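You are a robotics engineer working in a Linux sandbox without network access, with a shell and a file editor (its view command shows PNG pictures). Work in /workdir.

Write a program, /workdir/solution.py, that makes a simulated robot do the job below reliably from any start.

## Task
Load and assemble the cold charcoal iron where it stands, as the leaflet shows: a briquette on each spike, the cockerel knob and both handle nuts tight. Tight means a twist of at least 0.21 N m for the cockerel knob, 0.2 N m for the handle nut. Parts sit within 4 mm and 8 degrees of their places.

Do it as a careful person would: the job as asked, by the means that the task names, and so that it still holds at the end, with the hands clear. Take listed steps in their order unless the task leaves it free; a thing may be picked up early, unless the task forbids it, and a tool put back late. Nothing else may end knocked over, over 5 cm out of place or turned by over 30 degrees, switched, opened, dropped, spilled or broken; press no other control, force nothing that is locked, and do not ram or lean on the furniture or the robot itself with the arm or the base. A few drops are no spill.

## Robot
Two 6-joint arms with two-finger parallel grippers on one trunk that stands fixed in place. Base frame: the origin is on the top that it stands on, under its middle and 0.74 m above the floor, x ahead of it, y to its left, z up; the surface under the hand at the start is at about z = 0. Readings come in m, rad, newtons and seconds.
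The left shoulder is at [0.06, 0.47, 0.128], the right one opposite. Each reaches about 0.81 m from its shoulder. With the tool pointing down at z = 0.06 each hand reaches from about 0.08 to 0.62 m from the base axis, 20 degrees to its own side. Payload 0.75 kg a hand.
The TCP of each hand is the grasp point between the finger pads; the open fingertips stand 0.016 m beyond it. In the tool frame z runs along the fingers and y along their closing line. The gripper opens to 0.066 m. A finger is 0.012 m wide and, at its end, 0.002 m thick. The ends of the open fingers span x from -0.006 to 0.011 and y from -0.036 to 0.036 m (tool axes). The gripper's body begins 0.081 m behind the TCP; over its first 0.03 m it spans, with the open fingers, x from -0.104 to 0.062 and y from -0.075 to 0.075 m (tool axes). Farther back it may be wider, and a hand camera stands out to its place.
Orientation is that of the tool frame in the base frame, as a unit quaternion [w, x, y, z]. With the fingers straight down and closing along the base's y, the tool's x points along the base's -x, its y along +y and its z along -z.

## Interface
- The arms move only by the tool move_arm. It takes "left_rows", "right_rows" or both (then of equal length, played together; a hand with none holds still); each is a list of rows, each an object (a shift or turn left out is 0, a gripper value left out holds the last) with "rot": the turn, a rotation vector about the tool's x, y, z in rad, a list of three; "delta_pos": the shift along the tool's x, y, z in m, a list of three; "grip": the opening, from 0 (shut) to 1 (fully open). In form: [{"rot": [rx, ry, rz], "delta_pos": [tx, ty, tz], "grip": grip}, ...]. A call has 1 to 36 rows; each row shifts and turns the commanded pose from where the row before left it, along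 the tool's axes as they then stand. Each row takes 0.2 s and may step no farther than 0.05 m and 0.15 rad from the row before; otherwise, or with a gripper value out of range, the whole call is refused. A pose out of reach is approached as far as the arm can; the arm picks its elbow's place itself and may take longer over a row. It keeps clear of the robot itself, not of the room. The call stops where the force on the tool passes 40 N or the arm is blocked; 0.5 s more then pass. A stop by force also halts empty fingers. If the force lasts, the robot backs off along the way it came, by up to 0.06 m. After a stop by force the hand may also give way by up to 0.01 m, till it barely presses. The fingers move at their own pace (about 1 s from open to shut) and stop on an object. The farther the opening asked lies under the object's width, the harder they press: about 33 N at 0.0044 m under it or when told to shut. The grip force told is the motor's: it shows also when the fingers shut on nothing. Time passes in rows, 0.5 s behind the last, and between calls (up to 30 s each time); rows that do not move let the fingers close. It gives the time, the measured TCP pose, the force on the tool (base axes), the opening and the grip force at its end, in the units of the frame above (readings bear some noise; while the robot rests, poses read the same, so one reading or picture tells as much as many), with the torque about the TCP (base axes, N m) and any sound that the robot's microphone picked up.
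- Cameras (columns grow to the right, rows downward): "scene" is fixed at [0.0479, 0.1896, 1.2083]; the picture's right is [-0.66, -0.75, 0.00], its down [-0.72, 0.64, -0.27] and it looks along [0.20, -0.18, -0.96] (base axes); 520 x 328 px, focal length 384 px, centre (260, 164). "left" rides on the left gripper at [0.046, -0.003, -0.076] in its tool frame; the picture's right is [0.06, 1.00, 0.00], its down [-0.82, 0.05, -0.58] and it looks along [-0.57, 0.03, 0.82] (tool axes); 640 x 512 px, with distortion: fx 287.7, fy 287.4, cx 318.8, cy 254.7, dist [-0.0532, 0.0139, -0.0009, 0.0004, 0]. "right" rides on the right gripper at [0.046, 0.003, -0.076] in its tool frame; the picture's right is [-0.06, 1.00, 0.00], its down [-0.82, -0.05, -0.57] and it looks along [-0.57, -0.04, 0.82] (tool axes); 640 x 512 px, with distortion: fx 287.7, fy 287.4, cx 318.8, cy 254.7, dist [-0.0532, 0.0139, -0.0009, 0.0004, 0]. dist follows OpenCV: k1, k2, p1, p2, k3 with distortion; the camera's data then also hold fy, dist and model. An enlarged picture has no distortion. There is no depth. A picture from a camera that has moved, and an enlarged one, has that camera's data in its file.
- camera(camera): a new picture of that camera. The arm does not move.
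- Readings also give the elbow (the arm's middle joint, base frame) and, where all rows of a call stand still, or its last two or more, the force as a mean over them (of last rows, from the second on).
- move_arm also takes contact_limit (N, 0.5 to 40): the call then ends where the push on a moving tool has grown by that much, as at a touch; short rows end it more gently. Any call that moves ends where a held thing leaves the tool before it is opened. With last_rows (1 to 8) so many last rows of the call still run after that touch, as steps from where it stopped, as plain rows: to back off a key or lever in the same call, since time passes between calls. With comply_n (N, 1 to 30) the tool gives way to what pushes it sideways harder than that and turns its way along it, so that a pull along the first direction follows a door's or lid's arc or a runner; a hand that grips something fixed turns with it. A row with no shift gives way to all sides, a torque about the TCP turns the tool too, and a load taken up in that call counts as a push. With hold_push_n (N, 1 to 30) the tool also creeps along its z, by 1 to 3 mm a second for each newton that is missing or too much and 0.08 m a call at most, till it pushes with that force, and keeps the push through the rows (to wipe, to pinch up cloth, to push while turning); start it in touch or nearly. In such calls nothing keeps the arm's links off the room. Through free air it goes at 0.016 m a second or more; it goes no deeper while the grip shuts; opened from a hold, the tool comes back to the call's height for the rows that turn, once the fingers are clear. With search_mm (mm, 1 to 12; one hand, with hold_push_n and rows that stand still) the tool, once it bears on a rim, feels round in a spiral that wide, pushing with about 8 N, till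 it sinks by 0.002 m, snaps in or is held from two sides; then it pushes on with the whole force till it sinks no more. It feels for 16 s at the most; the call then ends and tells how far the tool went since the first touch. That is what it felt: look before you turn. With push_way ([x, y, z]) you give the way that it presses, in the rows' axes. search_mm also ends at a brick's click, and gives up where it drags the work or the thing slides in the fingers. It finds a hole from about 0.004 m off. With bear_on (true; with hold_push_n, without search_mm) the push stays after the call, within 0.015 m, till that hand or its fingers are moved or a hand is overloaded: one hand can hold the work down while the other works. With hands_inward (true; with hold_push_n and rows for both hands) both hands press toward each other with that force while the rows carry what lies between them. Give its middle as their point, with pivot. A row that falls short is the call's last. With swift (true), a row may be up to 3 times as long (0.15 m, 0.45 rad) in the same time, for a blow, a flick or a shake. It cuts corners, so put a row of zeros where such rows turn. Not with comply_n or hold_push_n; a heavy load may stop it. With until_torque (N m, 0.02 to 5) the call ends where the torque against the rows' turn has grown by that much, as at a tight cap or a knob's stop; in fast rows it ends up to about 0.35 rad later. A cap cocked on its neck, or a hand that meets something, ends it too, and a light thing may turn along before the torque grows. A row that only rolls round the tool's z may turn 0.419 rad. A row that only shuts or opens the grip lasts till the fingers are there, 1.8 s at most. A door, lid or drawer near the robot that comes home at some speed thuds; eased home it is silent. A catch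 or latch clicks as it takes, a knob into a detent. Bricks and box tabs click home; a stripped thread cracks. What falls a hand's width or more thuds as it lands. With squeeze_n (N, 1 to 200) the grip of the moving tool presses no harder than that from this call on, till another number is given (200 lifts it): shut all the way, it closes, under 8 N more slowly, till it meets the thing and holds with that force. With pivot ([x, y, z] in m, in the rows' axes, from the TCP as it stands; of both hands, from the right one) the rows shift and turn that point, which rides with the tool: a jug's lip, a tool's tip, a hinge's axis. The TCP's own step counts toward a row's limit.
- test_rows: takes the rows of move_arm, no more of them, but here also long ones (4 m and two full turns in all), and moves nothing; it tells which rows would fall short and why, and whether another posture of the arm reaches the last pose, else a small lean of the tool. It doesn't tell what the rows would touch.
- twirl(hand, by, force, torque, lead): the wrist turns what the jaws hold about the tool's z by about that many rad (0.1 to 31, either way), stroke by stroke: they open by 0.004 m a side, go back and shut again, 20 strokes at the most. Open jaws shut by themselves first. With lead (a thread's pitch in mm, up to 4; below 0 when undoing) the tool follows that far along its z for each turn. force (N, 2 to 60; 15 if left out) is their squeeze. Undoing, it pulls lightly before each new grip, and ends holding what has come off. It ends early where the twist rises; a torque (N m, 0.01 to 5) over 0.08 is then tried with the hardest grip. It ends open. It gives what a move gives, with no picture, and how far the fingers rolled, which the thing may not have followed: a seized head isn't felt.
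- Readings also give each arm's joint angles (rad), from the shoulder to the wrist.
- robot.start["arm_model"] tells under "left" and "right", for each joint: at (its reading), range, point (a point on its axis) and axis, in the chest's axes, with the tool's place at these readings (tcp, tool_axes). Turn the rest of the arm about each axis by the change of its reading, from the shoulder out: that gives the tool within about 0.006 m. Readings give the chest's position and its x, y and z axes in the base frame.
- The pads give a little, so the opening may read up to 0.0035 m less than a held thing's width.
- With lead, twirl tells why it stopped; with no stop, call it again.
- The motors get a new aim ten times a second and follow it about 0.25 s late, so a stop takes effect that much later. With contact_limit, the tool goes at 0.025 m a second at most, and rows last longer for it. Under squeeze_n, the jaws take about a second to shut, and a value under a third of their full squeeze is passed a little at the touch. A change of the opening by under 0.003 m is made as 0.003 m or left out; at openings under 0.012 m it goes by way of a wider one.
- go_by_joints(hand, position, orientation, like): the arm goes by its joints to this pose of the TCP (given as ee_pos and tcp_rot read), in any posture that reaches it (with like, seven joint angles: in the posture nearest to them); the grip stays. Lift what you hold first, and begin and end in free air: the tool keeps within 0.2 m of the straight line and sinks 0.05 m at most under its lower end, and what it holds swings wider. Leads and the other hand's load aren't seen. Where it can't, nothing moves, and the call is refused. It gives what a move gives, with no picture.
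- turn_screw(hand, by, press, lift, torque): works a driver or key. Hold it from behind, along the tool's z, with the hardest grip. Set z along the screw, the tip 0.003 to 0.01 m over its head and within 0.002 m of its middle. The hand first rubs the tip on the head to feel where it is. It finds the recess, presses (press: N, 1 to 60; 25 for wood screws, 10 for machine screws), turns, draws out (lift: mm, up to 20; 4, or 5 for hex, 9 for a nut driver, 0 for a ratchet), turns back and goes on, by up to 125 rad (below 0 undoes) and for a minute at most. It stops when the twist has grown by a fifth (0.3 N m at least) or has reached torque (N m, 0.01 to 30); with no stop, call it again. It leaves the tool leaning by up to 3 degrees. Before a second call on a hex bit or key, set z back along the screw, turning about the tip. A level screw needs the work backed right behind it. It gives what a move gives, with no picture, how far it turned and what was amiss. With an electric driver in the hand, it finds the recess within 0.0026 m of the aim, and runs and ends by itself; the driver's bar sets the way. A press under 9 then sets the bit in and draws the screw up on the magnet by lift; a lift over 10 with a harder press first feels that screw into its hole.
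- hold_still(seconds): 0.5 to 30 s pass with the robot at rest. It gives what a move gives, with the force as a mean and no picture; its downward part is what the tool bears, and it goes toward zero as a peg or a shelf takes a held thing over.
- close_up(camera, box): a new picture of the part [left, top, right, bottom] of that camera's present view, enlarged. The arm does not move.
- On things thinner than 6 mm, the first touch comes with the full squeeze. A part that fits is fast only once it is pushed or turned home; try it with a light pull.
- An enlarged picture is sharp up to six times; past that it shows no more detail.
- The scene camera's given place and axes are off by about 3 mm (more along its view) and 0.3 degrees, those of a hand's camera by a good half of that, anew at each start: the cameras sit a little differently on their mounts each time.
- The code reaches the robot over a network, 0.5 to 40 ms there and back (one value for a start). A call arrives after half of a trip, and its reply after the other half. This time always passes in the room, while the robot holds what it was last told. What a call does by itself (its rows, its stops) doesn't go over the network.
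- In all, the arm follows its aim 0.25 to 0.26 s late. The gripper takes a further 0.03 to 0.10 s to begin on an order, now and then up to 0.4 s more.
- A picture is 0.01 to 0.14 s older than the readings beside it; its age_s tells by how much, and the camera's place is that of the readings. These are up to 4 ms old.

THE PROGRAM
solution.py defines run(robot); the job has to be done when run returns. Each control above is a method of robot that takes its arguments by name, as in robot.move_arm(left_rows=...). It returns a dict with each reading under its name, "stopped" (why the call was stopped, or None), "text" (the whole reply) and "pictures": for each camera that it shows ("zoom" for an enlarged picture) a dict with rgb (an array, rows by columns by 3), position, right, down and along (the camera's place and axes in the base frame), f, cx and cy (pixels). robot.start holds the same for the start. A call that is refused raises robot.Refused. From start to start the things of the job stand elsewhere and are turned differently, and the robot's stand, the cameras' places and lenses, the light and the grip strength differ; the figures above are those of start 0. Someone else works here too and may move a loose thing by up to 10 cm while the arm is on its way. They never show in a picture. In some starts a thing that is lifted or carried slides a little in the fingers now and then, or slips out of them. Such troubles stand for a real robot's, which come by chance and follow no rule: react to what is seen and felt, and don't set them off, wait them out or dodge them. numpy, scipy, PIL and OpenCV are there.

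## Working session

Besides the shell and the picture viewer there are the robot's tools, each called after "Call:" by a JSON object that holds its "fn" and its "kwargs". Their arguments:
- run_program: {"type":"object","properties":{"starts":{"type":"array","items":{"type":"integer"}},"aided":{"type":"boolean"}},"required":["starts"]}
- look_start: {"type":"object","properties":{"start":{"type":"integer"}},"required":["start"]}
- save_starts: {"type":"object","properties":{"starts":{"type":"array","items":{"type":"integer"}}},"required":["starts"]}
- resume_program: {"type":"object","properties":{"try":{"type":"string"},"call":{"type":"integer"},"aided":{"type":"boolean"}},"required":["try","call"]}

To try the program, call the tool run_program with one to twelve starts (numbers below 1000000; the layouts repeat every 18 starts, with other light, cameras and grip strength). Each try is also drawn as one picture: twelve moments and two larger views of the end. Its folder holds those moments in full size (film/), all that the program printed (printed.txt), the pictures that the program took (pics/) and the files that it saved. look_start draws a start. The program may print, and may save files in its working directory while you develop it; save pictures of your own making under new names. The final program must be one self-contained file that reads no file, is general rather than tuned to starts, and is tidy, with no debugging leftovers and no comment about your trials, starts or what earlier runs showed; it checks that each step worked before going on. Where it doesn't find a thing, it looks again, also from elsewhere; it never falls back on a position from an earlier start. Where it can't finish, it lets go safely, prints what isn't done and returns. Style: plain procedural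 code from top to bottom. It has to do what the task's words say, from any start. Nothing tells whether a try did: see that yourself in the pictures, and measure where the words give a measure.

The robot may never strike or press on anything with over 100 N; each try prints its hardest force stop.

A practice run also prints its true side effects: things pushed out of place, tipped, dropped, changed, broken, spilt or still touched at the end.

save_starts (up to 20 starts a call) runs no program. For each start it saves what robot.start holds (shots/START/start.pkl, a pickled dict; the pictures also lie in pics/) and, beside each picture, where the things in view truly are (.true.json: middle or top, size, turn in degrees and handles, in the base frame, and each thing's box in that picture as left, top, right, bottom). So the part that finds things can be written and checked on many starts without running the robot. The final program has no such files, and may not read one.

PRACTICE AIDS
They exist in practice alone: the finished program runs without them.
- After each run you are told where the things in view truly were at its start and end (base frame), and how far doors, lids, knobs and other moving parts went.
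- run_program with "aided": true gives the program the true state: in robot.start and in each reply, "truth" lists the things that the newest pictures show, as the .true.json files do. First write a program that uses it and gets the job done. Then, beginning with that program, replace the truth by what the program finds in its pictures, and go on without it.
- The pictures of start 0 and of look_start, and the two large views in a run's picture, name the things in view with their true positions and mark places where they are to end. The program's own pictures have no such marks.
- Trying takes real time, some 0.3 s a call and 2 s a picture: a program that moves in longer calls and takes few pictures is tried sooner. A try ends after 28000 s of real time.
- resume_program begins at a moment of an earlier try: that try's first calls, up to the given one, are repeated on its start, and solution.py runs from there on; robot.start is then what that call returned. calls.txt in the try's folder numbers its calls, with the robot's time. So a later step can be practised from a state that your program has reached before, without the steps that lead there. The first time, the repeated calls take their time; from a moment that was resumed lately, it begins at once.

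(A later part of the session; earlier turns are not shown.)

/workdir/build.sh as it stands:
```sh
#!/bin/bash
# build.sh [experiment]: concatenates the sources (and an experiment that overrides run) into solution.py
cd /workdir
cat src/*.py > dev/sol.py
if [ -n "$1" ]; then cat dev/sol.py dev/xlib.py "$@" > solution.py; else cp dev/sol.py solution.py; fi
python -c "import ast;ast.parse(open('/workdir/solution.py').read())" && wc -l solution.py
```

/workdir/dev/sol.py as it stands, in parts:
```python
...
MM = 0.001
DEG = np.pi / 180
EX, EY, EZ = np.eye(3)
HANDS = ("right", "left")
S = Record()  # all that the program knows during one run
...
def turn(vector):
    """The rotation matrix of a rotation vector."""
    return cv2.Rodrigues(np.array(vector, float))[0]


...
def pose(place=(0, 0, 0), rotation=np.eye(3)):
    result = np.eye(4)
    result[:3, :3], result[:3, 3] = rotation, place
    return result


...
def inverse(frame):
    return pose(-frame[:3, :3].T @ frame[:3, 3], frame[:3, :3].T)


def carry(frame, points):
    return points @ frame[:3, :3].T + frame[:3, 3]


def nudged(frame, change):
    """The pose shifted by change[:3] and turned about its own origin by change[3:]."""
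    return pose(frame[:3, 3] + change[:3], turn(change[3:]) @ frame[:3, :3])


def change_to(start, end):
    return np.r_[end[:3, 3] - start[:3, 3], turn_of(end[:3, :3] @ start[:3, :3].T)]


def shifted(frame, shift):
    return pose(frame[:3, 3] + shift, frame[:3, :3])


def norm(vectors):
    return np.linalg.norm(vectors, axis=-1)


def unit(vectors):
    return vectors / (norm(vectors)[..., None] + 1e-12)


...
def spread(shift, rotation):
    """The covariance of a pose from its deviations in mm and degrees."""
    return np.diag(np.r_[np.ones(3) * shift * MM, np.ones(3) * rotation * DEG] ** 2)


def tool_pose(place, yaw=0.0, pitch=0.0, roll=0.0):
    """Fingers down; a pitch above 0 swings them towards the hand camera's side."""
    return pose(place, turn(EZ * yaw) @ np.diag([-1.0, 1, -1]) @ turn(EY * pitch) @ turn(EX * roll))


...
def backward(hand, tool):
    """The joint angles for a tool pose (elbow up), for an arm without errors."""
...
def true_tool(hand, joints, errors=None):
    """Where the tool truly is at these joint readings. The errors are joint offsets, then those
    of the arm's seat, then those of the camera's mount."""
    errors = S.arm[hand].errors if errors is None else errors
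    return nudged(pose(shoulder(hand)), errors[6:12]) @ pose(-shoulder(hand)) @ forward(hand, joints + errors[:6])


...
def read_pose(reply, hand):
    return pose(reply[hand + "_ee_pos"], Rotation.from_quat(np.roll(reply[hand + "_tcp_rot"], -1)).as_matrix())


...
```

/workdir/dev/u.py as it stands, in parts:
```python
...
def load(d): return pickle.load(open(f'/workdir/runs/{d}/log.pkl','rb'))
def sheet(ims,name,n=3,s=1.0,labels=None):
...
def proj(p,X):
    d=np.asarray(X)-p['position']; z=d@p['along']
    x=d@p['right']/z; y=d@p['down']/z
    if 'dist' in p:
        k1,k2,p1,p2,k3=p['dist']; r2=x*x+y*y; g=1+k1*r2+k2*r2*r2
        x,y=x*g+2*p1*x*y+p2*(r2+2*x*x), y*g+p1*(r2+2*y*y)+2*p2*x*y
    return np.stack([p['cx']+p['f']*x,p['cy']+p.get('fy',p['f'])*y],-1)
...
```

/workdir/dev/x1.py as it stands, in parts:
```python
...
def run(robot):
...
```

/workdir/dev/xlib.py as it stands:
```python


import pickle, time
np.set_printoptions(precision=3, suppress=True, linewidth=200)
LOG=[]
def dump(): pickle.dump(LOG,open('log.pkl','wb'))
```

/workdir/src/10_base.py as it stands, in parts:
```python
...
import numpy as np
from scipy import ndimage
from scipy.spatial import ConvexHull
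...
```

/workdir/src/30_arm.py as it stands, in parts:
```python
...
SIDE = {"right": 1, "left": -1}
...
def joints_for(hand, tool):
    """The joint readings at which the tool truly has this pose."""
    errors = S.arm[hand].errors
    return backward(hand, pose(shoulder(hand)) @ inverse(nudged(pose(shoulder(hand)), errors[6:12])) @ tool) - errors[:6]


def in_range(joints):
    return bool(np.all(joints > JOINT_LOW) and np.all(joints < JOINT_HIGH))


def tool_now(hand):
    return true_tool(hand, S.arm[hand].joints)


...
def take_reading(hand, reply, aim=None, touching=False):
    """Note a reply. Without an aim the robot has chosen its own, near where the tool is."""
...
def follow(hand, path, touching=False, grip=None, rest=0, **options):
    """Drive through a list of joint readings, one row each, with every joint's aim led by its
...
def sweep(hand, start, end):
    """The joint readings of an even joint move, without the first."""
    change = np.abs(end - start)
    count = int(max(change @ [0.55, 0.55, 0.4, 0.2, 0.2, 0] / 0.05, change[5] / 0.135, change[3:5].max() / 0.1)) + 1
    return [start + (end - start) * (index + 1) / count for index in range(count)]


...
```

```bash
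cd /workdir; cat > src/20_shapes.py <<'E'


# ---------------------------------------------------------------- shapes (their measures are in mm)

def prism(outline, low, high):
    return np.array([(x, y, z) for x, y in outline for z in (low, high)], float)


def block(xs, ys, zs):
    return prism([(x, y) for x in xs for y in ys], *zs)


def circle(radius, centre=(0, 0), corners=24):
    angles = 2 * np.pi * (np.arange(corners) + 0.5) / corners
    return np.c_[np.cos(angles), np.sin(angles)] * radius * 2 / (1 + np.cos(np.pi / corners)) + centre


def turned(profile, centre=(0, 0), corners=24):
    """A convex turned piece from its (radius, height) pairs."""
    return np.vstack([np.c_[circle(radius, centre, corners), np.full(corners, z)] for radius, z in profile])


def edge_samples(start, end, normal, other_normal, sharp, spacing):
    """Rows of: point, direction, the normals of both faces, length, whether it shows from the front."""
    count = max(1, round(norm(end - start) / spacing))
    points = start + np.outer((np.arange(count) + 0.5) / count, end - start)
    rest = np.r_[unit(end - start), normal, other_normal, norm(end - start) / count * MM, sharp]
    return np.c_[points * MM, np.tile(rest, (count, 1))]


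def hull_edges(points, spacing):
    hull, rows = ConvexHull(points), []
    normals = hull.equations[:, :3]
    for face, corners in enumerate(hull.simplices):
        for corner, other in enumerate(hull.neighbors[face]):
            flatness = normals[face] @ normals[other]
            if other > face and flatness < 1 - 1e-7:
                start, end = points[np.delete(corners, corner)]
                rows.append(edge_samples(start, end, normals[face], normals[other], flatness < 0.77, spacing))
    return np.vstack(rows)


def rim(outline, height, facing=1):
    """The edge of an opening in a level face."""
    points = np.c_[outline, np.full(len(outline), height)]
    return np.vstack([edge_samples(start, end, EZ * facing, EZ * facing, True, 2.5)
                      for start, end in zip(points, np.roll(points, -1, axis=0))])


def convex(points):
    """A convex piece as the planes of its faces, with a ball around it."""
    planes = ConvexHull(points).equations
    planes = planes[np.unique(planes[:, :3].round(4), axis=0, return_index=True)[1]]
    middle = (points.min(0) + points.max(0)) / 2
    return Record(planes=planes * [1, 1, 1, MM], middle=middle * MM, radius=norm(points - middle).max() * MM,
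                  corners=points * MM)


def make_shape(name, colour, solids, rims=(), pieces=None, spacing=1.5, **more):
    """The solids and rims give the edges; the pieces (by default the solids) hide and block things."""
    pieces = [convex(points) for points in pieces or solids]
    corners = np.vstack([piece.corners for piece in pieces])
    return Record(name=name, colour=colour, pieces=pieces, corners=corners, radius=norm(corners).max(),
                  edges=np.vstack([hull_edges(points, spacing) for points in solids] + list(rims)), **more)


def sole(inset, heel, nose):
    """The iron's outline, moved inwards and cut off at both ends. x runs from the lid's knob to the tip."""
    along = np.linspace(0, 1, 200)
    outwards = unit(np.c_[102 * along / 107, np.ones(200)])
    x, y = (np.c_[25 + 107 * along, 54 - 51 * along ** 2] - inset * outwards).T
    xs = np.linspace(25, nose, 11)
    side = np.c_[np.r_[heel, xs], np.r_[54 - inset, np.interp(xs, x, y)]]
    return np.vstack([side, side[::-1] * [1, -1]])


def pin(centre, radius, low, high, point=1.0):
    return turned([(radius, low), (radius, high - point), (radius - 0.6 * point, high)], centre, 16)


RIM_HEIGHT, FLOOR_HEIGHT, LID_THICKNESS = 65, 10, 2
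PINS, STUD, RODS = [(-87, -30), (-87, 30)], (108, 0), [(-58, 0), (58, 0)]
SPIKES = [(x, y) for x in (-53.5, -11.5, 30.5) for y in (-23, 23)]
GRATE_PLATE, GRATE_KNOB = 2, (10, 0)
BOARD_HEIGHT = 8


def body_shape():
    outer, inner = sole(0, -95, 132), sole(5.3, -79, 95)
    pins = [pin(centre, 3.2, RIM_HEIGHT, 75) for centre in PINS] + [pin(STUD, 3, RIM_HEIGHT, 81)]
    walls = [prism([outer[k - 1], outer[k], inner[k - 1], inner[k]], 0, RIM_HEIGHT) for k in range(len(outer))]
    return make_shape("body", "brass", [prism(outer, 0, RIM_HEIGHT)] + pins, [rim(inner, RIM_HEIGHT)],
                      walls + pins + [prism(outer, 0, FLOOR_HEIGHT)], 3)


def grate_shape():
    spikes = [pin(centre, 2.75, GRATE_PLATE, 20, 3) for centre in SPIKES]
    knob = [turned([(3, GRATE_PLATE), (3, 42)], GRATE_KNOB), turned([(7, 42), (7, 50)], GRATE_KNOB)]
    return make_shape("grate", "black", [prism(sole(7, -77.5, 81.5), 0, GRATE_PLATE)] + spikes + knob, spacing=2.5)


def lid_shape():
    rods = [pin(centre, 3.5, LID_THICKNESS, 95) for centre in RODS]
    knob = turned([(10, LID_THICKNESS), (10, 19)])
    holes = [rim(circle(4.3, centre), LID_THICKNESS) for centre in PINS] + [rim(circle(4, STUD), LID_THICKNESS)]
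    return make_shape("lid", "brass", [prism(sole(0, -95, 132), 0, LID_THICKNESS), knob] + rods, holes, spacing=3)


def briquette_shape():
    corners = [(14.2 * np.sin(k * 60 * DEG), 14.2 * np.cos(k * 60 * DEG)) for k in range(6)]
    return make_shape("briquette", "black", [prism(corners, -21, 21)], [rim(circle(4.5), 21 * up, up) for up in (1, -1)])


def post_shape():
    flanges = [turned([(11, 27.5 * up), (11, 24.5 * up), (7.5, 21.5 * up)]) for up in (1, -1)]
    shaft = [turned([(7.5, -21.5), (7.5, 21.5)]), turned([(7.5, -8), (8.5, 0), (7.5, 8)])]
    return make_shape("post", "brass", flanges + shaft, [rim(circle(5.4), 27.5 * up, up) for up in (1, -1)])


def handle_shape():
    ends = [block((44 * way, 72 * way), (-14, 14), (-10, 10)) for way in (1, -1)]
    grip = turned([(9.5, -44), (11.5, -22), (12, 0), (11.5, 22), (9.5, 44)])[:, ::-1] * [1, 1, 0.83]
    return make_shape("handle", "wood", ends + [grip],
                      [rim(circle(4.75, centre), 10 * up, up) for centre in RODS for up in (1, -1)], spacing=2)


def nut_shape():
    return make_shape("nut", "brass", [turned([(12.7, -4), (12.7, 8)]), turned([(9.5, -8), (9.5, -4)])],
                      [rim(circle(4.35), 8 * up, up) for up in (1, -1)])


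def knob_shape():
    base = turned([(12.7, -8), (12.7, 7), (10.5, 10)])
    outlines = [[(-3, 10), (-9, 15), (-9, 22), (6, 24), (10, 17), (3, 10)],
                [(-9, 22), (-10, 33), (-7, 36), (-4, 33), (-3, 23)], [(3, 23), (7, 32), (13, 33), (15, 27), (10, 17)]]
    cockerel = [prism(outline, -2, 2)[:, [0, 2, 1]] for outline in outlines]
    return make_shape("knob", "brass", [base] + cockerel, [rim(circle(4.2), -8, -1)])


def finger_shape():
    blade = np.vstack([block((-6, 6), (0, 2), (16, 16)), block((-33, 23), (0, 22), (-50, -50))])
    return make_shape("finger", "black", [blade, block((-35, 25), (0, 40), (-81, -50))])


BODY, GRATE, LID, BRIQUETTE = body_shape(), grate_shape(), lid_shape(), briquette_shape()
POST, HANDLE, NUT, KNOB, FINGER = post_shape(), handle_shape(), nut_shape(), knob_shape(), finger_shape()


def thing(shape, frame):
    return Record(shape=shape, frame=frame)


def fingers(tool, width):
    return [thing(FINGER, tool @ np.diag([1.0, way, 1, 1]) @ pose(EY * width / 2)) for way in (1, -1)]
E
cat > src/40_vision.py <<'E'


# ---------------------------------------------------------------- pictures

def camera_pose(data):
    axes = np.array([data["right"], data["down"], data["along"]]).T
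    return pose(data["position"], Rotation.from_matrix(axes).as_matrix())


def make_picture(hand, data):
    """A picture as brightness and two hues, on a scale where shade only shifts the brightness."""
    red, green, blue = np.log(data["rgb"].astype(np.float32) + 10).transpose(2, 0, 1)
    arm = S.arm[hand]
    return Record(hand=hand, f=data["f"], centre=np.array([data["cx"], data["cy"]]), width=arm.width,
                  joints=backward(hand, camera_pose(data) @ inverse(arm.mount)),
                  image=np.dstack([green, 3 * (red - green), 2 * (green - blue)]))


def camera_on(hand, tool, errors=None):
    errors = S.arm[hand].errors if errors is None else errors
    return tool @ nudged(S.arm[hand].mount, errors[12:])


def camera_of(picture, errors=None):
    return camera_on(picture.hand, true_tool(picture.hand, picture.joints, errors), errors)


def pixels(picture, camera, points):
    local = carry(inverse(camera), points)
    return picture.centre - 0.5 + picture.f * local[..., :2] / np.maximum(local[..., 2:], 0.01)


def in_picture(picture, spots, border=2):
    return np.all((spots > border) & (spots < np.array(picture.image.shape[1::-1]) - 1 - border), axis=-1)


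def ray_to_level(picture, camera, spot, height):
    ray = camera[:3, :3] @ np.r_[(np.asarray(spot) + 0.5 - picture.centre) / picture.f, 1]
    return camera[:3, 3] + ray * (height - camera[2, 3]) / min(ray[2], -0.05)


def hidden(points, eye, things, margin):
    """Which points these things, grown by the margin, hide from the eye."""
    result = np.zeros(len(points), bool)
    for other in things:
        back = inverse(other.frame)
        local, origin = carry(back, points), carry(back, eye)
        rays = unit(local - origin)
        for piece in other.shape.pieces:
            towards = piece.middle - origin
            near = ~result & (towards @ towards - (rays @ towards) ** 2 < (piece.radius + 2 * abs(margin)) ** 2)
            if near.any():
                here = local[near] @ piece.planes[:, :3].T + piece.planes[:, 3] - margin
                drop = here - (piece.planes[:, :3] @ origin + piece.planes[:, 3] - margin) + 1e-12
                share = here / drop
                result[near] = np.where(drop > 0, share, 0).max(1).clip(0) < np.where(drop < 0, share, 1).min(1).clip(None, 1)
    return result


def visible_edges(shape, frame, picture, camera, others):
    """The edge samples that this picture shows: their points, the ways across them, their lengths."""
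    edges, eye = shape.edges, camera[:3, 3]
    sight = unit(carry(inverse(frame), eye) - edges[:, :3])
    one, other = (edges[:, 6:9] * sight).sum(1), (edges[:, 9:12] * sight).sum(1)
    shown = (one * other < 0) | (edges[:, 13] > 0) & (np.minimum(one, other) > 0.1)
    across = np.cross(edges[shown, 3:6], sight[shown]) @ frame[:3, :3].T
    points, lengths = carry(frame, edges[shown, :3]), edges[shown, 12] * norm(across)
    keep = in_picture(picture, pixels(picture, camera, points))
    tool = camera @ inverse(camera_on(picture.hand, np.eye(4)))
    for things, margin in ((fingers(tool, picture.width), 2 * MM), ([thing(shape, frame)], -0.15 * MM), (others, 0.3 * MM)):
        keep[keep] = ~hidden(points[keep], eye, things, margin)
    return points[keep], unit(across[keep]), lengths[keep]


def measure_edges(picture, camera, points, across, reach):
    """Scan the picture across each edge sample. Gives the offsets (m) and strengths of its steps."""
    pixel = np.median(carry(inverse(camera), points)[:, 2]) / picture.f
    step = max(reach / 10, 0.4 * pixel)
    offsets = np.arange(-12, 13) * step
    spots = pixels(picture, camera, points[:, None] + offsets[:, None] * across[:, None]).astype(np.float32)
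    blur = max(0.8, 0.7 * step / pixel, 0.1 * MM / pixel)
    scan = cv2.remap(cv2.GaussianBlur(picture.image, (0, 0), blur), spots[..., 0], spots[..., 1], cv2.INTER_LINEAR,
                     borderMode=cv2.BORDER_REPLICATE)
    slope = norm(scan[:, 2:] - scan[:, :-2]) * 1.5 * blur * pixel / step
    before, here, after = slope[:, :-2], slope[:, 1:-1], slope[:, 2:]
    bend = np.minimum(before - 2 * here + after, -1e-9)
    strength = (here > before) * (here >= after) * here ** 2 / (here ** 2 + 0.15 ** 2)
    return offsets[2:-2] + step * np.clip(0.5 * (before - after) / bend, -0.5, 0.5), strength, pixel


def fit(shape, frame, views, doubt, others=(), reach=3 * MM):
    """Move a shape until its edges lie on those in the views, each a (picture, camera pose) pair.
    doubt is the covariance of the given pose. The result holds the pose, what the pictures alone
    tell about it (weight and pull, the normal equations), and the share of its edges that were found."""
    start, stiffness = frame, np.linalg.inv(doubt)
    result = Record(shape=shape, frame=frame, weight=np.zeros((6, 6)), pull=np.zeros(6), support=0.0, length=0.0)
    for reach in (reach, reach, 0.6 * reach, max(0.3 * reach, 0.8 * MM), 0.8 * MM):
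        scans = []
        for picture, camera in views:
            points, across, lengths = visible_edges(shape, frame, picture, camera, others)
            if len(points) >= 5:
                offsets, strength, pixel = measure_edges(picture, camera, points, across, reach)
                scans.append((points, across, lengths, offsets, strength, np.full(len(points), pixel)))
        if not scans:
            return result
        points, across, lengths, offsets, strength, pixel = map(np.concatenate, zip(*scans))
        slopes = np.c_[across, np.cross(points - frame[:3, 3], across)]
        worth = lengths / (8 * MM + 0.15 * shape.radius) / ((0.1 * MM) ** 2 + (0.25 * pixel) ** 2 + (0.1 * reach) ** 2)
        change, drift = np.zeros(6), change_to(start, frame)
        for narrowing in (0.6, 0.45, 0.35, 0.3):
            width = np.maximum(narrowing * reach, 0.8 * pixel)[:, None]
            match = strength * np.exp(-0.5 * ((offsets - (slopes @ change)[:, None]) / width) ** 2)
            found = match.sum(1) + 1e-9
            trust = worth * found / (found + 0.3)
            weight, pull = (slopes.T * trust) @ slopes, (slopes.T * trust) @ ((match * offsets).sum(1) / found)
            change = np.linalg.solve(weight + stiffness, pull - stiffness @ drift)
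        frame = nudged(frame, change)
        result = Record(shape=shape, frame=frame, weight=weight, pull=pull - weight @ change,
                        support=np.minimum(2 * found, 1) @ lengths / lengths.sum(), length=lengths.sum())
    return result
E
cat > dev/v.py <<'E'
import sys; sys.path.insert(0,'/workdir/dev')
import subprocess; subprocess.run('cd /workdir; cat src/*.py > dev/sol.py',shell=True)
from sol import *
import sol, pickle, json, glob, time
from u import load, sheet, plot
np.set_printoptions(precision=2,suppress=True,linewidth=200)
def setup(start):
    S0=pickle.load(open(f'/workdir/shots/{start%18}/start.pkl','rb'))
    S.arm={h:Record(errors=np.zeros(18),mount=inverse(read_pose(S0,h))@camera_pose(S0['pictures'][h]),width=0.066) for h in HANDS}
    return S0
def pic(e):
    S.arm[e['hand']].width=e.get('width',0.066); d=e['pic']
    if 'dist' in d:
        K=np.array([[d['f'],0,d['cx']-.5],[0,d['fy'],d['cy']-.5],[0,0,1]]); K2=K.copy(); K2[1,1]=d['f']
        d=dict(d,rgb=cv2.undistort(d['rgb'],K,np.array(d['dist']),None,K2))
    p=make_picture(e['hand'],d); p.rgb=d['rgb']; return p
def draw(p,things,camera=None,s=1,others=(),gamma=1.0,im=None,col=(0,255,0),crop=False):
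    camera=camera_of(p) if camera is None else camera
    if im is None: im=cv2.resize((255*(p.rgb/255.)**gamma).astype(np.uint8),None,fx=s,fy=s,interpolation=cv2.INTER_CUBIC)
    al=[]
    for t in things:
        P,A,Ln=visible_edges(t.shape,t.frame,p,camera,[o for o in list(things)+list(others) if o is not t])
        uv=(pixels(p,camera,P)+0.5)*s-0.5; al.append(uv)
        for u,v in uv: cv2.circle(im,(int(round(u*16)),int(round(v*16))),14,col,-1,cv2.LINE_AA,4)
    if crop and len(np.vstack(al)):
        al=np.vstack(al); a=np.maximum(al.min(0)-25,0).astype(int); b=(al.max(0)+25).astype(int); im=im[a[1]:b[1],a[0]:b[0]]
    return im
def show(fr): return '%s %s'%(fr[:3,3]*1000,Rotation.from_matrix(fr[:3,:3]).as_euler('ZYX',degrees=True))
E
cat > dev/t1.py <<'E'
from v import *
setup(0)
K=load('009_start4'); ims=[]
for e,w in zip(K[-5::2],(0.066,0.0264,0)):
    e['width']=e['r']['right_width']; p=pic(e); cam=camera_of(p); tool=true_tool('right',p.joints)
    im=p.rgb.copy()
    for f in fingers(tool,p.width):
        for pc in f.shape.pieces:
            uv=pixels(p,cam,carry(f.frame,pc.corners)); cv2.polylines(im,[cv2.convexHull(uv.astype(np.int32))],True,(0,255,0))
    ims.append(im); print(p.width)
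L=load('005_start0'); B=pose([0.325,-0.04,0.008],turn(EZ*-90*DEG))
for i in (1,5,28):
    p=pic(L[i]); t=time.time(); r=Record(frame=B)
    for reach in (0.02,0.008,0.003): r=fit(BODY,r.frame,[(p,camera_of(p))],spread(10,4),reach=reach)
    print(show(r.frame),r.support,time.time()-t); ims.append(draw(p,[r]))
sheet(ims,'tmp/a.png',3,0.9)
E
python dev/t1.py
```

```text
0.0658
0.0266
0.0
[332.16 -32.46   4.87] [-87.17  -0.36   2.4 ] 0.9874321398984626 0.08354592323303223
[328.33 -29.11   4.74] [-86.67   0.79   1.64] 0.9870938520681347 0.0791022777557373
[325.61 -36.19   8.48] [-89.24   2.35  -1.11] 0.9867625427624692 0.08074522018432617
```

View /workdir/tmp/a.png

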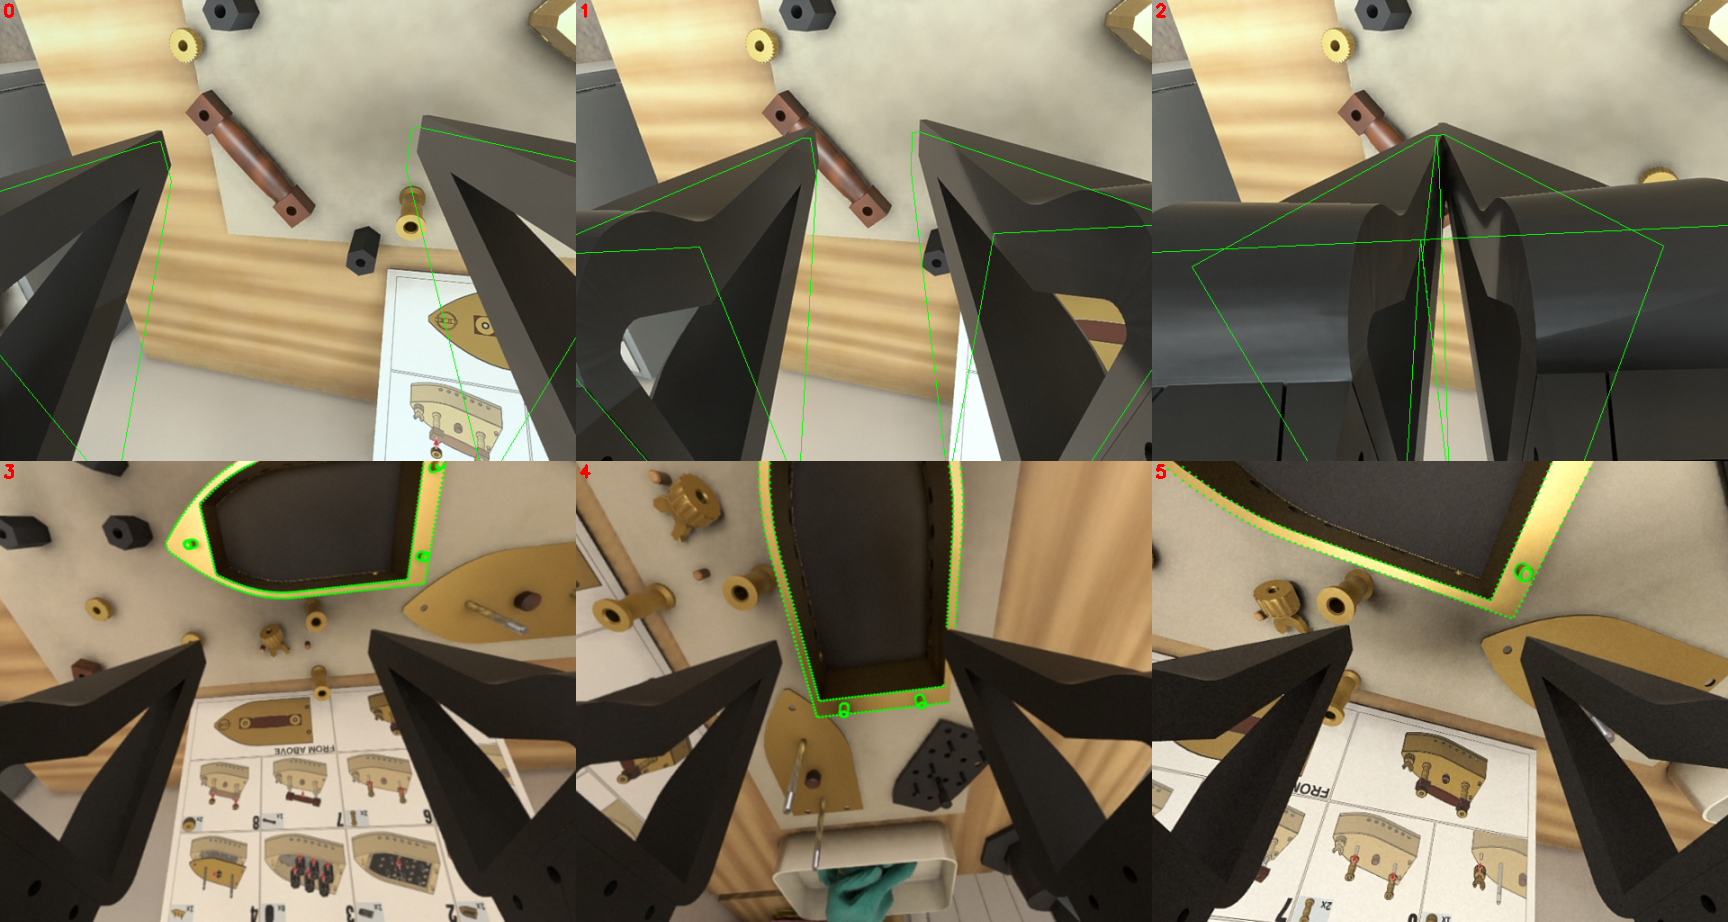

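```bash
cd /workdir; cat > src/45_calib.py <<'E'


# ---------------------------------------------------------------- calibration

ERROR_SIZES = np.r_[0.01, 0.012, 0.015, 0.04, 0.04, 0.04, [3 * MM] * 3, [0.3 * DEG] * 3, [2 * MM] * 3, [0.25 * DEG] * 3]


def seen_from(camera, frame, shift, rotation):
    """What a doubt about the camera's pose (mm, degrees) means for a pose that it sees."""
    lever = np.eye(6)
    lever[:3, 3:] = np.cross(frame[:3, 3] - camera[:3, 3], np.eye(3))
    return lever @ spread(shift, rotation) @ lever.T


def make_landmark(shape, frame, doubt):
    """A thing at rest whose pose is worked out together with the errors of the arms."""
    S.landmarks.append(Record(shape=shape, frame=frame, first=frame, stiffness=np.linalg.inv(doubt)))
    return S.landmarks[-1]


def add_sighting(landmark, picture, camera, seen):
    blur = np.linalg.inv(np.eye(6) + seen.weight @ seen_from(camera, seen.frame, 0.15, 0.07))
    weight, pull = blur @ seen.weight, blur @ seen.pull
    S.sightings.append(Record(landmark=landmark, picture=Record(hand=picture.hand, joints=picture.joints),
                              camera=camera, frame=seen.frame, weight=weight,
                              offset=np.linalg.solve(weight + np.linalg.inv(spread(20, 10)), pull)))


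def sighting_miss(sighting, errors, frame):
    moved = sighting.camera @ inverse(camera_of(sighting.picture, errors)) @ frame
    return change_to(sighting.frame, moved) - sighting.offset


def calibrate(rounds=2):
    """Fit the errors of both arms and the poses of the landmarks to all sightings."""
    for _ in range(rounds):
        errors = np.concatenate([S.arm[hand].errors for hand in HANDS])
        weight = linalg.block_diag(np.diag(np.tile(ERROR_SIZES, 2) ** -2), *[mark.stiffness for mark in S.landmarks])
        pull = -weight @ np.concatenate([errors] + [change_to(mark.first, mark.frame) for mark in S.landmarks])
        for sighting in S.sightings:
            hand, frame = sighting.picture.hand, sighting.landmark.frame
            mark = [other is sighting.landmark for other in S.landmarks].index(True)
            columns = np.r_[18 * HANDS.index(hand) + np.arange(18), 36 + 6 * mark + np.arange(6)]
            miss = sighting_miss(sighting, S.arm[hand].errors, frame)
            if norm(miss[:3]) > 1 * MM or not hasattr(sighting, "slopes"):
                sighting.slopes = np.array([sighting_miss(sighting, S.arm[hand].errors + step[:18], nudged(frame, step[18:]))
                                            - miss for step in 1e-5 * np.eye(24)]).T / 1e-5
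            doubt = sighting.slopes @ S.doubt[np.ix_(columns, columns)] @ sighting.slopes.T if columns[-1] < len(S.doubt) \
                else spread(10, 5)
            sighting.surprise = miss @ np.linalg.solve(np.eye(6) + sighting.weight @ doubt, sighting.weight) @ miss
            trusted = sighting.slopes.T @ sighting.weight / (1 + sighting.surprise / 40)
            weight[np.ix_(columns, columns)] += trusted @ sighting.slopes
            pull[columns] -= trusted @ miss
        S.doubt = np.linalg.inv(weight)
        change = S.doubt @ pull
        for index, hand in enumerate(HANDS):
            S.arm[hand].errors = S.arm[hand].errors + change[18 * index:18 * index + 18]
        for mark, step in zip(S.landmarks, change[36:].reshape(-1, 6)):
            mark.frame = nudged(mark.frame, step)
E
sed -i 's/^from scipy import ndimage/from scipy import linalg, ndimage/' src/10_base.py
cat > dev/t2.py <<'E'
from v import *
setup(0); S.landmarks=[]; S.sightings=[]; S.doubt=np.zeros((0,0))
L=load('005_start0'); B=pose([0.325,-0.04,0.008],turn(EZ*-90*DEG))
body=make_landmark(BODY,B,spread([50,50,0.2],[0.05,0.05,10]))
P=[pic(e) for e in L[:35]]
for rnd in range(2):
  S.sightings=[]
  for i in [1,2]+list(range(3,23))+[27,28,29,30,31]:
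    p=P[i]; r=Record(frame=body.frame); cam=camera_of(p)
    first=rnd==0 and (i in(1,2,3,4,5,27,28,29))
    for reach in (0.02,0.008,0.003) if first else (0.004,): r=fit(BODY,r.frame,[(p,cam)],seen_from(cam,body.frame,5,3) if first else seen_from(cam,body.frame,1,0.5),reach=reach)
    if r.length>0.1 and r.support>0.8:
        add_sighting(body,p,cam,r); t=time.time(); 
        if rnd==0: calibrate(); print(i,'%.2f %.2f'%(r.support,r.length),change_to(body.frame,r.frame)*1000,'%.2f'%(time.time()-t),S.sightings[-1].surprise.round())
calibrate(4)
print(show(body.frame),[int(s.surprise) for s in S.sightings])
for h in HANDS: print(S.arm[h].errors*1000)
print(np.sqrt(np.diag(S.doubt))*1000)
pickle.dump({h:S.arm[h].errors for h in HANDS}|{'body':body.frame},open('tmp/cal0.pkl','wb'))
ims=[]
for i in (2,3,9,28):
    p=P[i]; im=draw(p,[body],s=2); cam=camera_of(p); tool=true_tool(p.hand,p.joints)
    for f in fingers(tool,p.width):
        for pc in f.shape.pieces:
            uv=pixels(p,cam,carry(f.frame,pc.corners))*2; cv2.polylines(im,[cv2.convexHull(uv.astype(np.int32))],True,(0,255,0))
    ims.append(im[:700])
sheet(ims,'tmp/a.png',2,0.75)
E
python dev/t2.py
```

```text
1 0.99 0.88 [ 17.71  -0.73  -3.11  -4.75 -41.02 -13.32] 0.01 0.0
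2 0.95 0.74 [-4.11  4.49 -0.38 13.13  8.73 -0.61] 0.01 1.0
3 0.96 0.77 [-0.79  1.61 -0.29  8.38 -1.41 35.55] 0.01 1.0
4 0.81 0.85 [  2.01  -5.45  -3.46 -14.61 101.29   1.93] 0.02 621.0
5 0.98 0.70 [-7.82 -1.19  0.66 -1.15  2.53  0.55] 0.02 4.0
6 0.99 0.88 [-1.1   0.42  0.43  0.39 -0.57  5.87] 0.03 1.0
7 0.99 0.67 [ 0.54 -0.66  0.38 -1.36 -0.09  5.88] 0.02 1.0
8 0.97 0.81 [0.09 2.07 0.45 1.31 1.76 6.65] 0.03 2.0
9 0.95 0.76 [ 0.04  0.16  0.15 -0.95 -0.36 -1.07] 0.03 1.0
10 0.96 0.60 [ 0.32  1.35  0.42 -0.04 -1.79 -1.01] 0.03 2.0
11 0.95 0.56 [ 0.33  0.7   0.27 -0.94 -1.68 -5.57] 0.03 4.0
12 0.96 0.85 [ 0.3   0.05 -0.03  0.37 -2.12  2.5 ] 0.03 1.0
13 0.92 0.65 [ 1.   -1.43 -0.43 -3.39 -7.14  2.82] 0.02 3.0
14 0.99 0.83 [-0.41  0.01  0.2  -0.4   0.57  0.58] 0.02 0.0
15 0.97 0.91 [ 0.49  0.29 -0.25  0.85 -1.59 -0.96] 0.02 2.0
16 0.95 0.93 [ 0.48 -0.5  -0.31 -1.71 -1.32  0.53] 0.02 1.0
17 0.98 0.97 [ 0.27 -0.36 -0.03 -1.72 -0.85 -0.7 ] 0.02 1.0
18 0.99 0.88 [-0.95 -0.07  0.03 -1.04  6.4  -0.7 ] 0.02 6.0
19 0.99 0.74 [-0.37 -0.39  0.31 -2.07  1.77 -2.69] 0.02 6.0
20 0.92 0.83 [-0.81 -0.93  0.26 -0.75 -0.44  3.8 ] 0.03 7.0
21 0.98 0.72 [ 0.95 -0.11  0.72  0.96 -4.34  0.12] 0.05 13.0
22 0.95 0.81 [-0.71 -1.26  0.43 -2.14  3.21  1.46] 0.06 12.0
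27 1.00 0.51 [ 2.4   9.43  1.05 51.79  6.61 22.23] 0.08 3.0
28 0.99 0.48 [-2.7   0.89  0.2   8.82 27.24 12.74] 0.08 1.0
29 0.91 0.61 [  4.05   4.21  -7.43  31.29 -15.    16.43] 0.08 39.0
30 0.80 0.66 [-1.53 -2.36 -1.21 -5.7   0.45 -7.01] 0.09 7.0
31 0.91 0.59 [  4.89   1.16   0.12   0.16  -7.59 -11.75] 0.09 6.0
[324.76 -42.12   8.02] [-90.49  -0.     0.03] [2, 4, 5, 0, 1, 2, 0, 3, 0, 3, 3, 1, 5, 2, 1, 2, 1, 5, 7, 6, 14, 10, 40, 63, 7, 2, 4]
[-9.26 -2.9  -4.22 10.74 34.27 53.13  1.24 -1.63 -3.52  5.99  4.43 -2.54  1.47  0.43 -2.31 -1.07  3.45  0.56]
[  3.23  -7.34  -5.41  12.17 -19.56 -21.73  -1.24   1.64  -0.25  -8.92  14.63  -0.84   2.18   1.29   0.59   5.94  -9.9   -0.05]
[6.5  3.24 1.34 0.83 1.39 4.44 2.82 2.41 0.86 2.75 2.27 4.8  0.16 0.28 0.36 0.99 0.87 4.31 6.36 7.13 6.94 4.74 5.4  9.16 2.82 2.41 2.35 4.67 4.28 4.79 0.4  0.46 1.84 2.34 2.49 4.32 2.85 2.44 0.2
 0.85 0.86 5.85]
```

View /workdir/tmp/a.png

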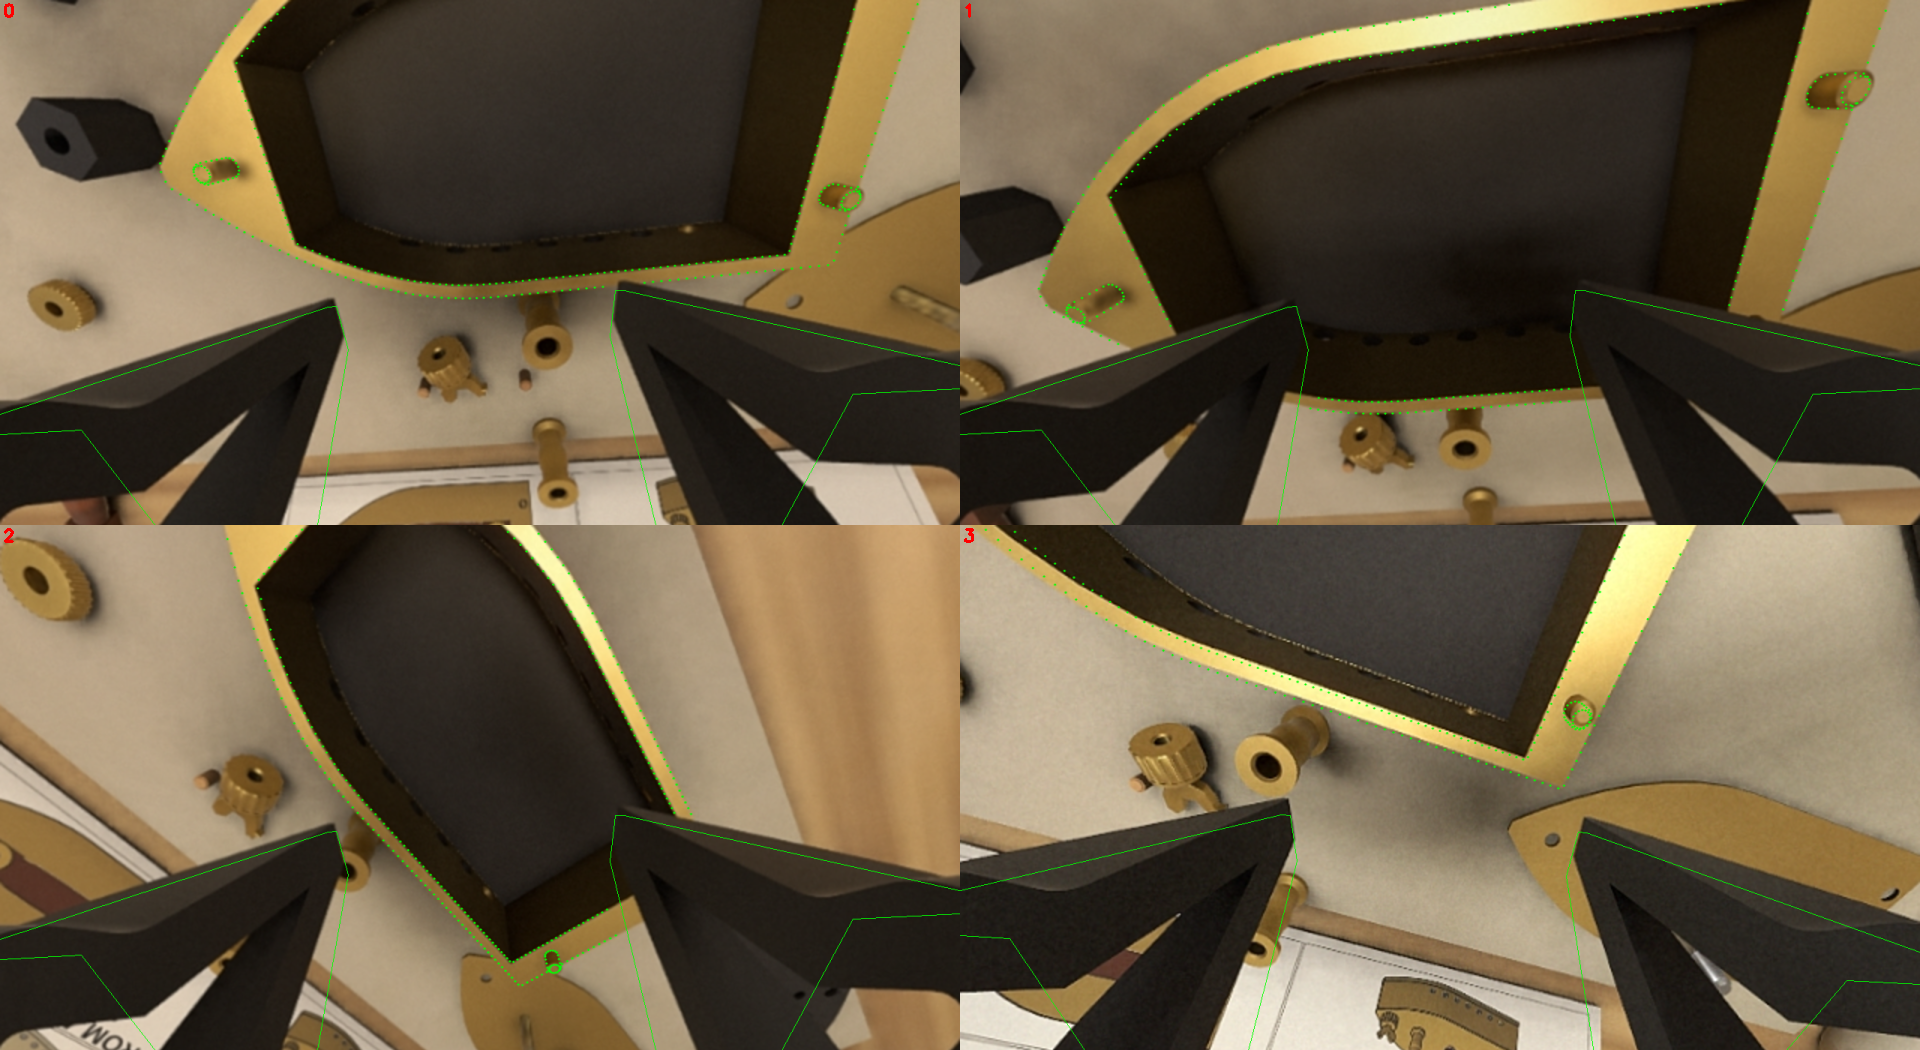

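```bash
cd /workdir; python - <<'E'
s=open('src/20_shapes.py').read()
s=s.replace('''def rim(outline, height, facing=1):
    """The edge of an opening in a level face."""
    points = np.c_[outline, np.full(len(outline), height)]
    return np.vstack([edge_samples(start, end, EZ * facing, EZ * facing, True, 2.5)''','''def rim(outline, height, facing=1, kind=DARK_INSIDE):
    """The edge of an opening in a level face; the outline runs anticlockwise."""
    points = np.c_[outline, np.full(len(outline), height)][::facing]
    return np.vstack([edge_samples(start, end, EZ * facing, EZ * facing, kind, 2.5)''')
s=s.replace('''def prism(''','''SMOOTH, SHARP, DARK_INSIDE = range(3)  # kinds of edges


def prism(''',1)
s=s.replace("normal, other_normal, sharp, spacing","normal, other_normal, kind, spacing").replace("count * MM, sharp]","count * MM, kind]").replace("length, whether it shows from the front.","length, kind.")
s=s.replace("flatness < 0.77, spacing","SHARP if flatness < 0.77 else SMOOTH, spacing")
s=s.replace("return np.vstack([side, side[::-1] * [1, -1]])","return np.vstack([side * [1, -1], side[::-1]])")
s=s.replace("holes = [rim(circle(4.3, centre), LID_THICKNESS) for centre in PINS] + [rim(circle(4, STUD), LID_THICKNESS)]","holes = [rim(circle(4.3, centre), LID_THICKNESS, kind=SHARP) for centre in PINS + [STUD]]")
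open('src/20_shapes.py','w').write(s)
s=open('src/40_vision.py').read()
a=s.index('def make_picture'); b=s.index('def camera_on')
s=s[:a]+'''def make_picture(hand, data):
    arm = S.arm[hand]
    return Record(hand=hand, image=data["rgb"], f=data["f"], centre=np.array([data["cx"], data["cy"]]), width=arm.width,
                  joints=backward(hand, camera_pose(data) @ inverse(arm.mount)))


def look(hand, points=None, margin=8 * MM):
    """A picture of the hand's camera, enlarged around these points as far as it shows them."""
    lens = S.arm[hand].lens
    size = np.array(lens["rgb"].shape[1::-1], float)
    middle, share = size / 2, 1.0
    if points is not None:
        local = carry(inverse(camera_on(hand, tool_now(hand))), np.atleast_2d(points))
        rays = np.clip(local[:, :2] / np.maximum(local[:, 2:], 0.01), -1.3, 1.3)
        spots = [lens["cx"], lens["cy"]] + lens["f"] * rays * (1 + 0.7 * lens["dist"][0] * norm(rays)[:, None] ** 2)
        border = lens["f"] * margin / max(local[:, 2].mean(), 0.05)
        low, high = np.clip(spots.min(0) - border, 0, size), np.clip(spots.max(0) + border, 0, size)
        share = np.clip(((high - low) / size).max(), 1 / 6, 1)
        middle = np.clip((low + high) / 2, share * size / 2, size - share * size / 2)
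    box = np.r_[middle - share * size / 2, middle + share * size / 2].round().astype(int).tolist()
    return make_picture(hand, S.robot.close_up(camera=hand, box=box)["pictures"]["zoom"])


'''+s[b:]
s=s.replace('''def camera_pose(''','''HUES = np.array([[0, 1, 0], [3, -3, 0], [0, 2, -2]], np.float32)  # brightness and two hues from log colours


def camera_pose(''',1)
s=s.replace("their points, the ways across them, their lengths.","their points, the ways across them, lengths and kinds.")
s=s.replace("(edges[:, 13] > 0)","(edges[:, 13] != SMOOTH)")
s=s.replace("return points[keep], unit(across[keep]), lengths[keep]","return points[keep], unit(across[keep]), lengths[keep], edges[shown, 13][keep]")
s=s.replace("def measure_edges(picture, camera, points, across, reach):","def measure_edges(picture, camera, points, across, kinds, reach):")
s=s.replace('''    scan = cv2.remap(cv2.GaussianBlur(picture.image, (0, 0), blur), spots[..., 0], spots[..., 1], cv2.INTER_LINEAR,
                     borderMode=cv2.BORDER_REPLICATE)
    slope = norm(scan[:, 2:] - scan[:, :-2]) * 1.5 * blur * pixel / step
''','''    scan = cv2.remap(cv2.GaussianBlur(picture.image.astype(np.float32), (0, 0), blur), spots[..., 0], spots[..., 1],
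                     cv2.INTER_LINEAR, borderMode=cv2.BORDER_REPLICATE)
    rise = (scan[:, 2:] - scan[:, :-2]) / (scan.mean(1, keepdims=True) + 10) @ HUES.T
    slope = norm(rise) * 1.5 * blur * pixel / step * ((kinds != DARK_INSIDE)[:, None] | (rise[..., 0] > 0))
''')
s=s.replace("points, across, lengths = visible_edges","points, across, lengths, kinds = visible_edges").replace("points, across, reach)\n                scans","points, across, kinds, reach)\n                scans")
s=s.replace("((fingers(tool, picture.width), 2 * MM)","((fingers(tool, picture.width), 1.5 * MM)")
open('src/40_vision.py','w').write(s)
s=open('dev/v.py').read()
s=s.replace("P,A,Ln=","P,A,Ln,_=").replace("p.rgb=d['rgb']; ","").replace("p.rgb","p.image")
s=s.replace("def pic(e):","def pic(e):\n    if 'picture' in e: return e['picture']")
open('dev/v.py','w').write(s)
E
sed -i 's/p\.rgb/p.image/' dev/t*.py; python dev/t2.py | tail -6
python - <<'E'
import pickle,numpy as np
c=pickle.load(open('/workdir/tmp/cal0.pkl','rb'))
open('/workdir/dev/x2.py','w').write('''
def run(robot):
    S.robot=robot
    S.arm={h:Record(errors=np.zeros(18),lens=robot.start['pictures'][h],mount=inverse(read_pose(robot.start,h))@camera_pose(robot.start['pictures'][h])) for h in HANDS}
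    S.arm['right'].errors=np.array(%s); S.arm['left'].errors=np.array(%s)*0.6
    for h in HANDS: take_reading(h,robot.start)
    B=pose([0.325,-0.041,0.008],turn(EZ*-90*DEG)); LD=pose([0.422,0.1955,0.008],turn(EZ*-90*DEG)); GR=pose([0.255,0.219,0.008],turn(EZ*61*DEG))@pose([-0.002,0,0])
    def goto(h,T):
        q=joints_for(h,T)
        if not in_range(q) or T[2,3]<0.135: print('out of range',q,T[:3,3]); return False
        r=follow(h,sweep(h,S.arm[h].joints,q),rest=2)
        if r['stopped'] or 'short' in r['text']: print(r['text'])
        return True
    def view(X,yaw,pitch,dist,roll=0,off=0.3):
        T=tool_pose([0,0,0],yaw*DEG,pitch*DEG,roll*DEG)
        return shifted(T,np.array(X)-carry(T,np.array([0.046,0,-0.076])+dist*unit(np.array([-off,0,1]))))
    def shot(h,tag,pts,m=0.008): LOG.append(dict(tag=tag,picture=look(h,pts,m)))
    def box(F,x,y,z): return carry(F,block(x,y,z)*MM)
    try:
        goto('left',tool_pose([0.3,0.35,0.27]))
        for h,vs in (('right',[(0,0,.24,0),(60,0,.2,0),(120,0,.2,0),(180,0,.22,0),(-60,0,.22,0),(60,-30,.24,0),(30,25,.24,0),(30,0,.22,25),(10,-35,.24,0),(90,-45,.26,0)]),
                     ('left',[(0,0,.24,0),(-60,0,.2,0),(-120,0,.2,0),(-180,0,.22,0),(40,-10,.22,0),(-60,-30,.24,0),(-30,20,.24,0),(-30,0,.22,-25),(-90,-45,.26,0)])):
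            for y,p,d,ro in vs:
                if goto(h,view(carry(B,np.array([0.01,0,0.06])),y,p,d,ro)):
                    shot(h,'body',carry(B,BODY.corners)); shot(h,'body',box(B,(-95,-75),(-54,54),(60,75))); shot(h,'body',box(B,(90,132),(-25,25),(60,81)))
            goto(h,tool_pose([0.3,-0.35*SIDE[h],0.27]))
        h='left'
        for y,p,d,ro in [(0,0,.26,0),(-60,0,.25,0),(-120,0,.25,0),(60,0,.25,0),(0,-35,.3,0),(-60,-35,.3,0),(-20,20,.25,0)]:
            if goto(h,view(carry(LD,np.array([0.0,0,0.02])),y,p,d,ro)):
                shot(h,'lid',carry(LD,LID.corners)); shot(h,'lid',box(LD,(-95,-50),(-54,54),(0,5))); shot(h,'lid',box(LD,(60,132),(-25,25),(0,5))); shot(h,'lid',box(LD,(-58,58),(-5,5),(60,95))); shot(h,'lid',box(LD,(-10,10),(-10,10),(0,20)))
        for y,p,d,ro in [(-50,0,.24,0),(-120,0,.24,0),(20,0,.24,0),(-50,20,.24,0),(-30,-30,.27,0),(-80,-30,.27,0)]:
            if goto(h,view(carry(GR,np.array([0.0,0,0.02])),y,p,d,ro)):
                shot(h,'grate',carry(GR,GRATE.corners)); shot(h,'grate',box(GR,(-15,35),(-25,25),(0,50)))
    finally: dump()
'''%(c['right'].round(5).tolist(),c['left'].round(5).tolist()))
E
./build.sh dev/x2.py
```

```text
31 0.96 0.54 [-0.14 -0.87  0.21 -3.46 -2.83  2.97] 0.07 3.0
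[325.43 -42.21   8.01] [-90.57  -0.01   0.  ] [1, 4, 6, 0, 0, 2, 0, 2, 0, 2, 2, 2, 5, 1, 1, 2, 0, 3, 12, 9, 17, 24, 3, 2, 0, 0, 1]
[-10.85  -3.24  -4.46  10.92  35.06  53.05   1.2   -0.87  -3.4    4.29   4.47  -2.98   1.37   0.42  -2.46  -1.09   3.92   0.56]
[  0.21   1.92   3.99  12.56 -24.33 -17.    -1.2    0.88   0.2   -0.34   0.16  -0.05  -0.96   0.74  -0.46   3.34   0.94   0.05]
[6.31 3.31 1.34 0.84 1.38 4.44 2.81 2.37 0.86 2.8  2.3  4.78 0.16 0.28 0.36 0.99 0.87 4.31 6.21 6.92 6.47 4.09 4.69 8.35 2.81 2.37 2.25 4.57 4.03 4.78 0.35 0.44 1.8  2.3  2.27 4.32 2.71 2.43 0.2
 0.85 0.86 5.48]
631 solution.py
```

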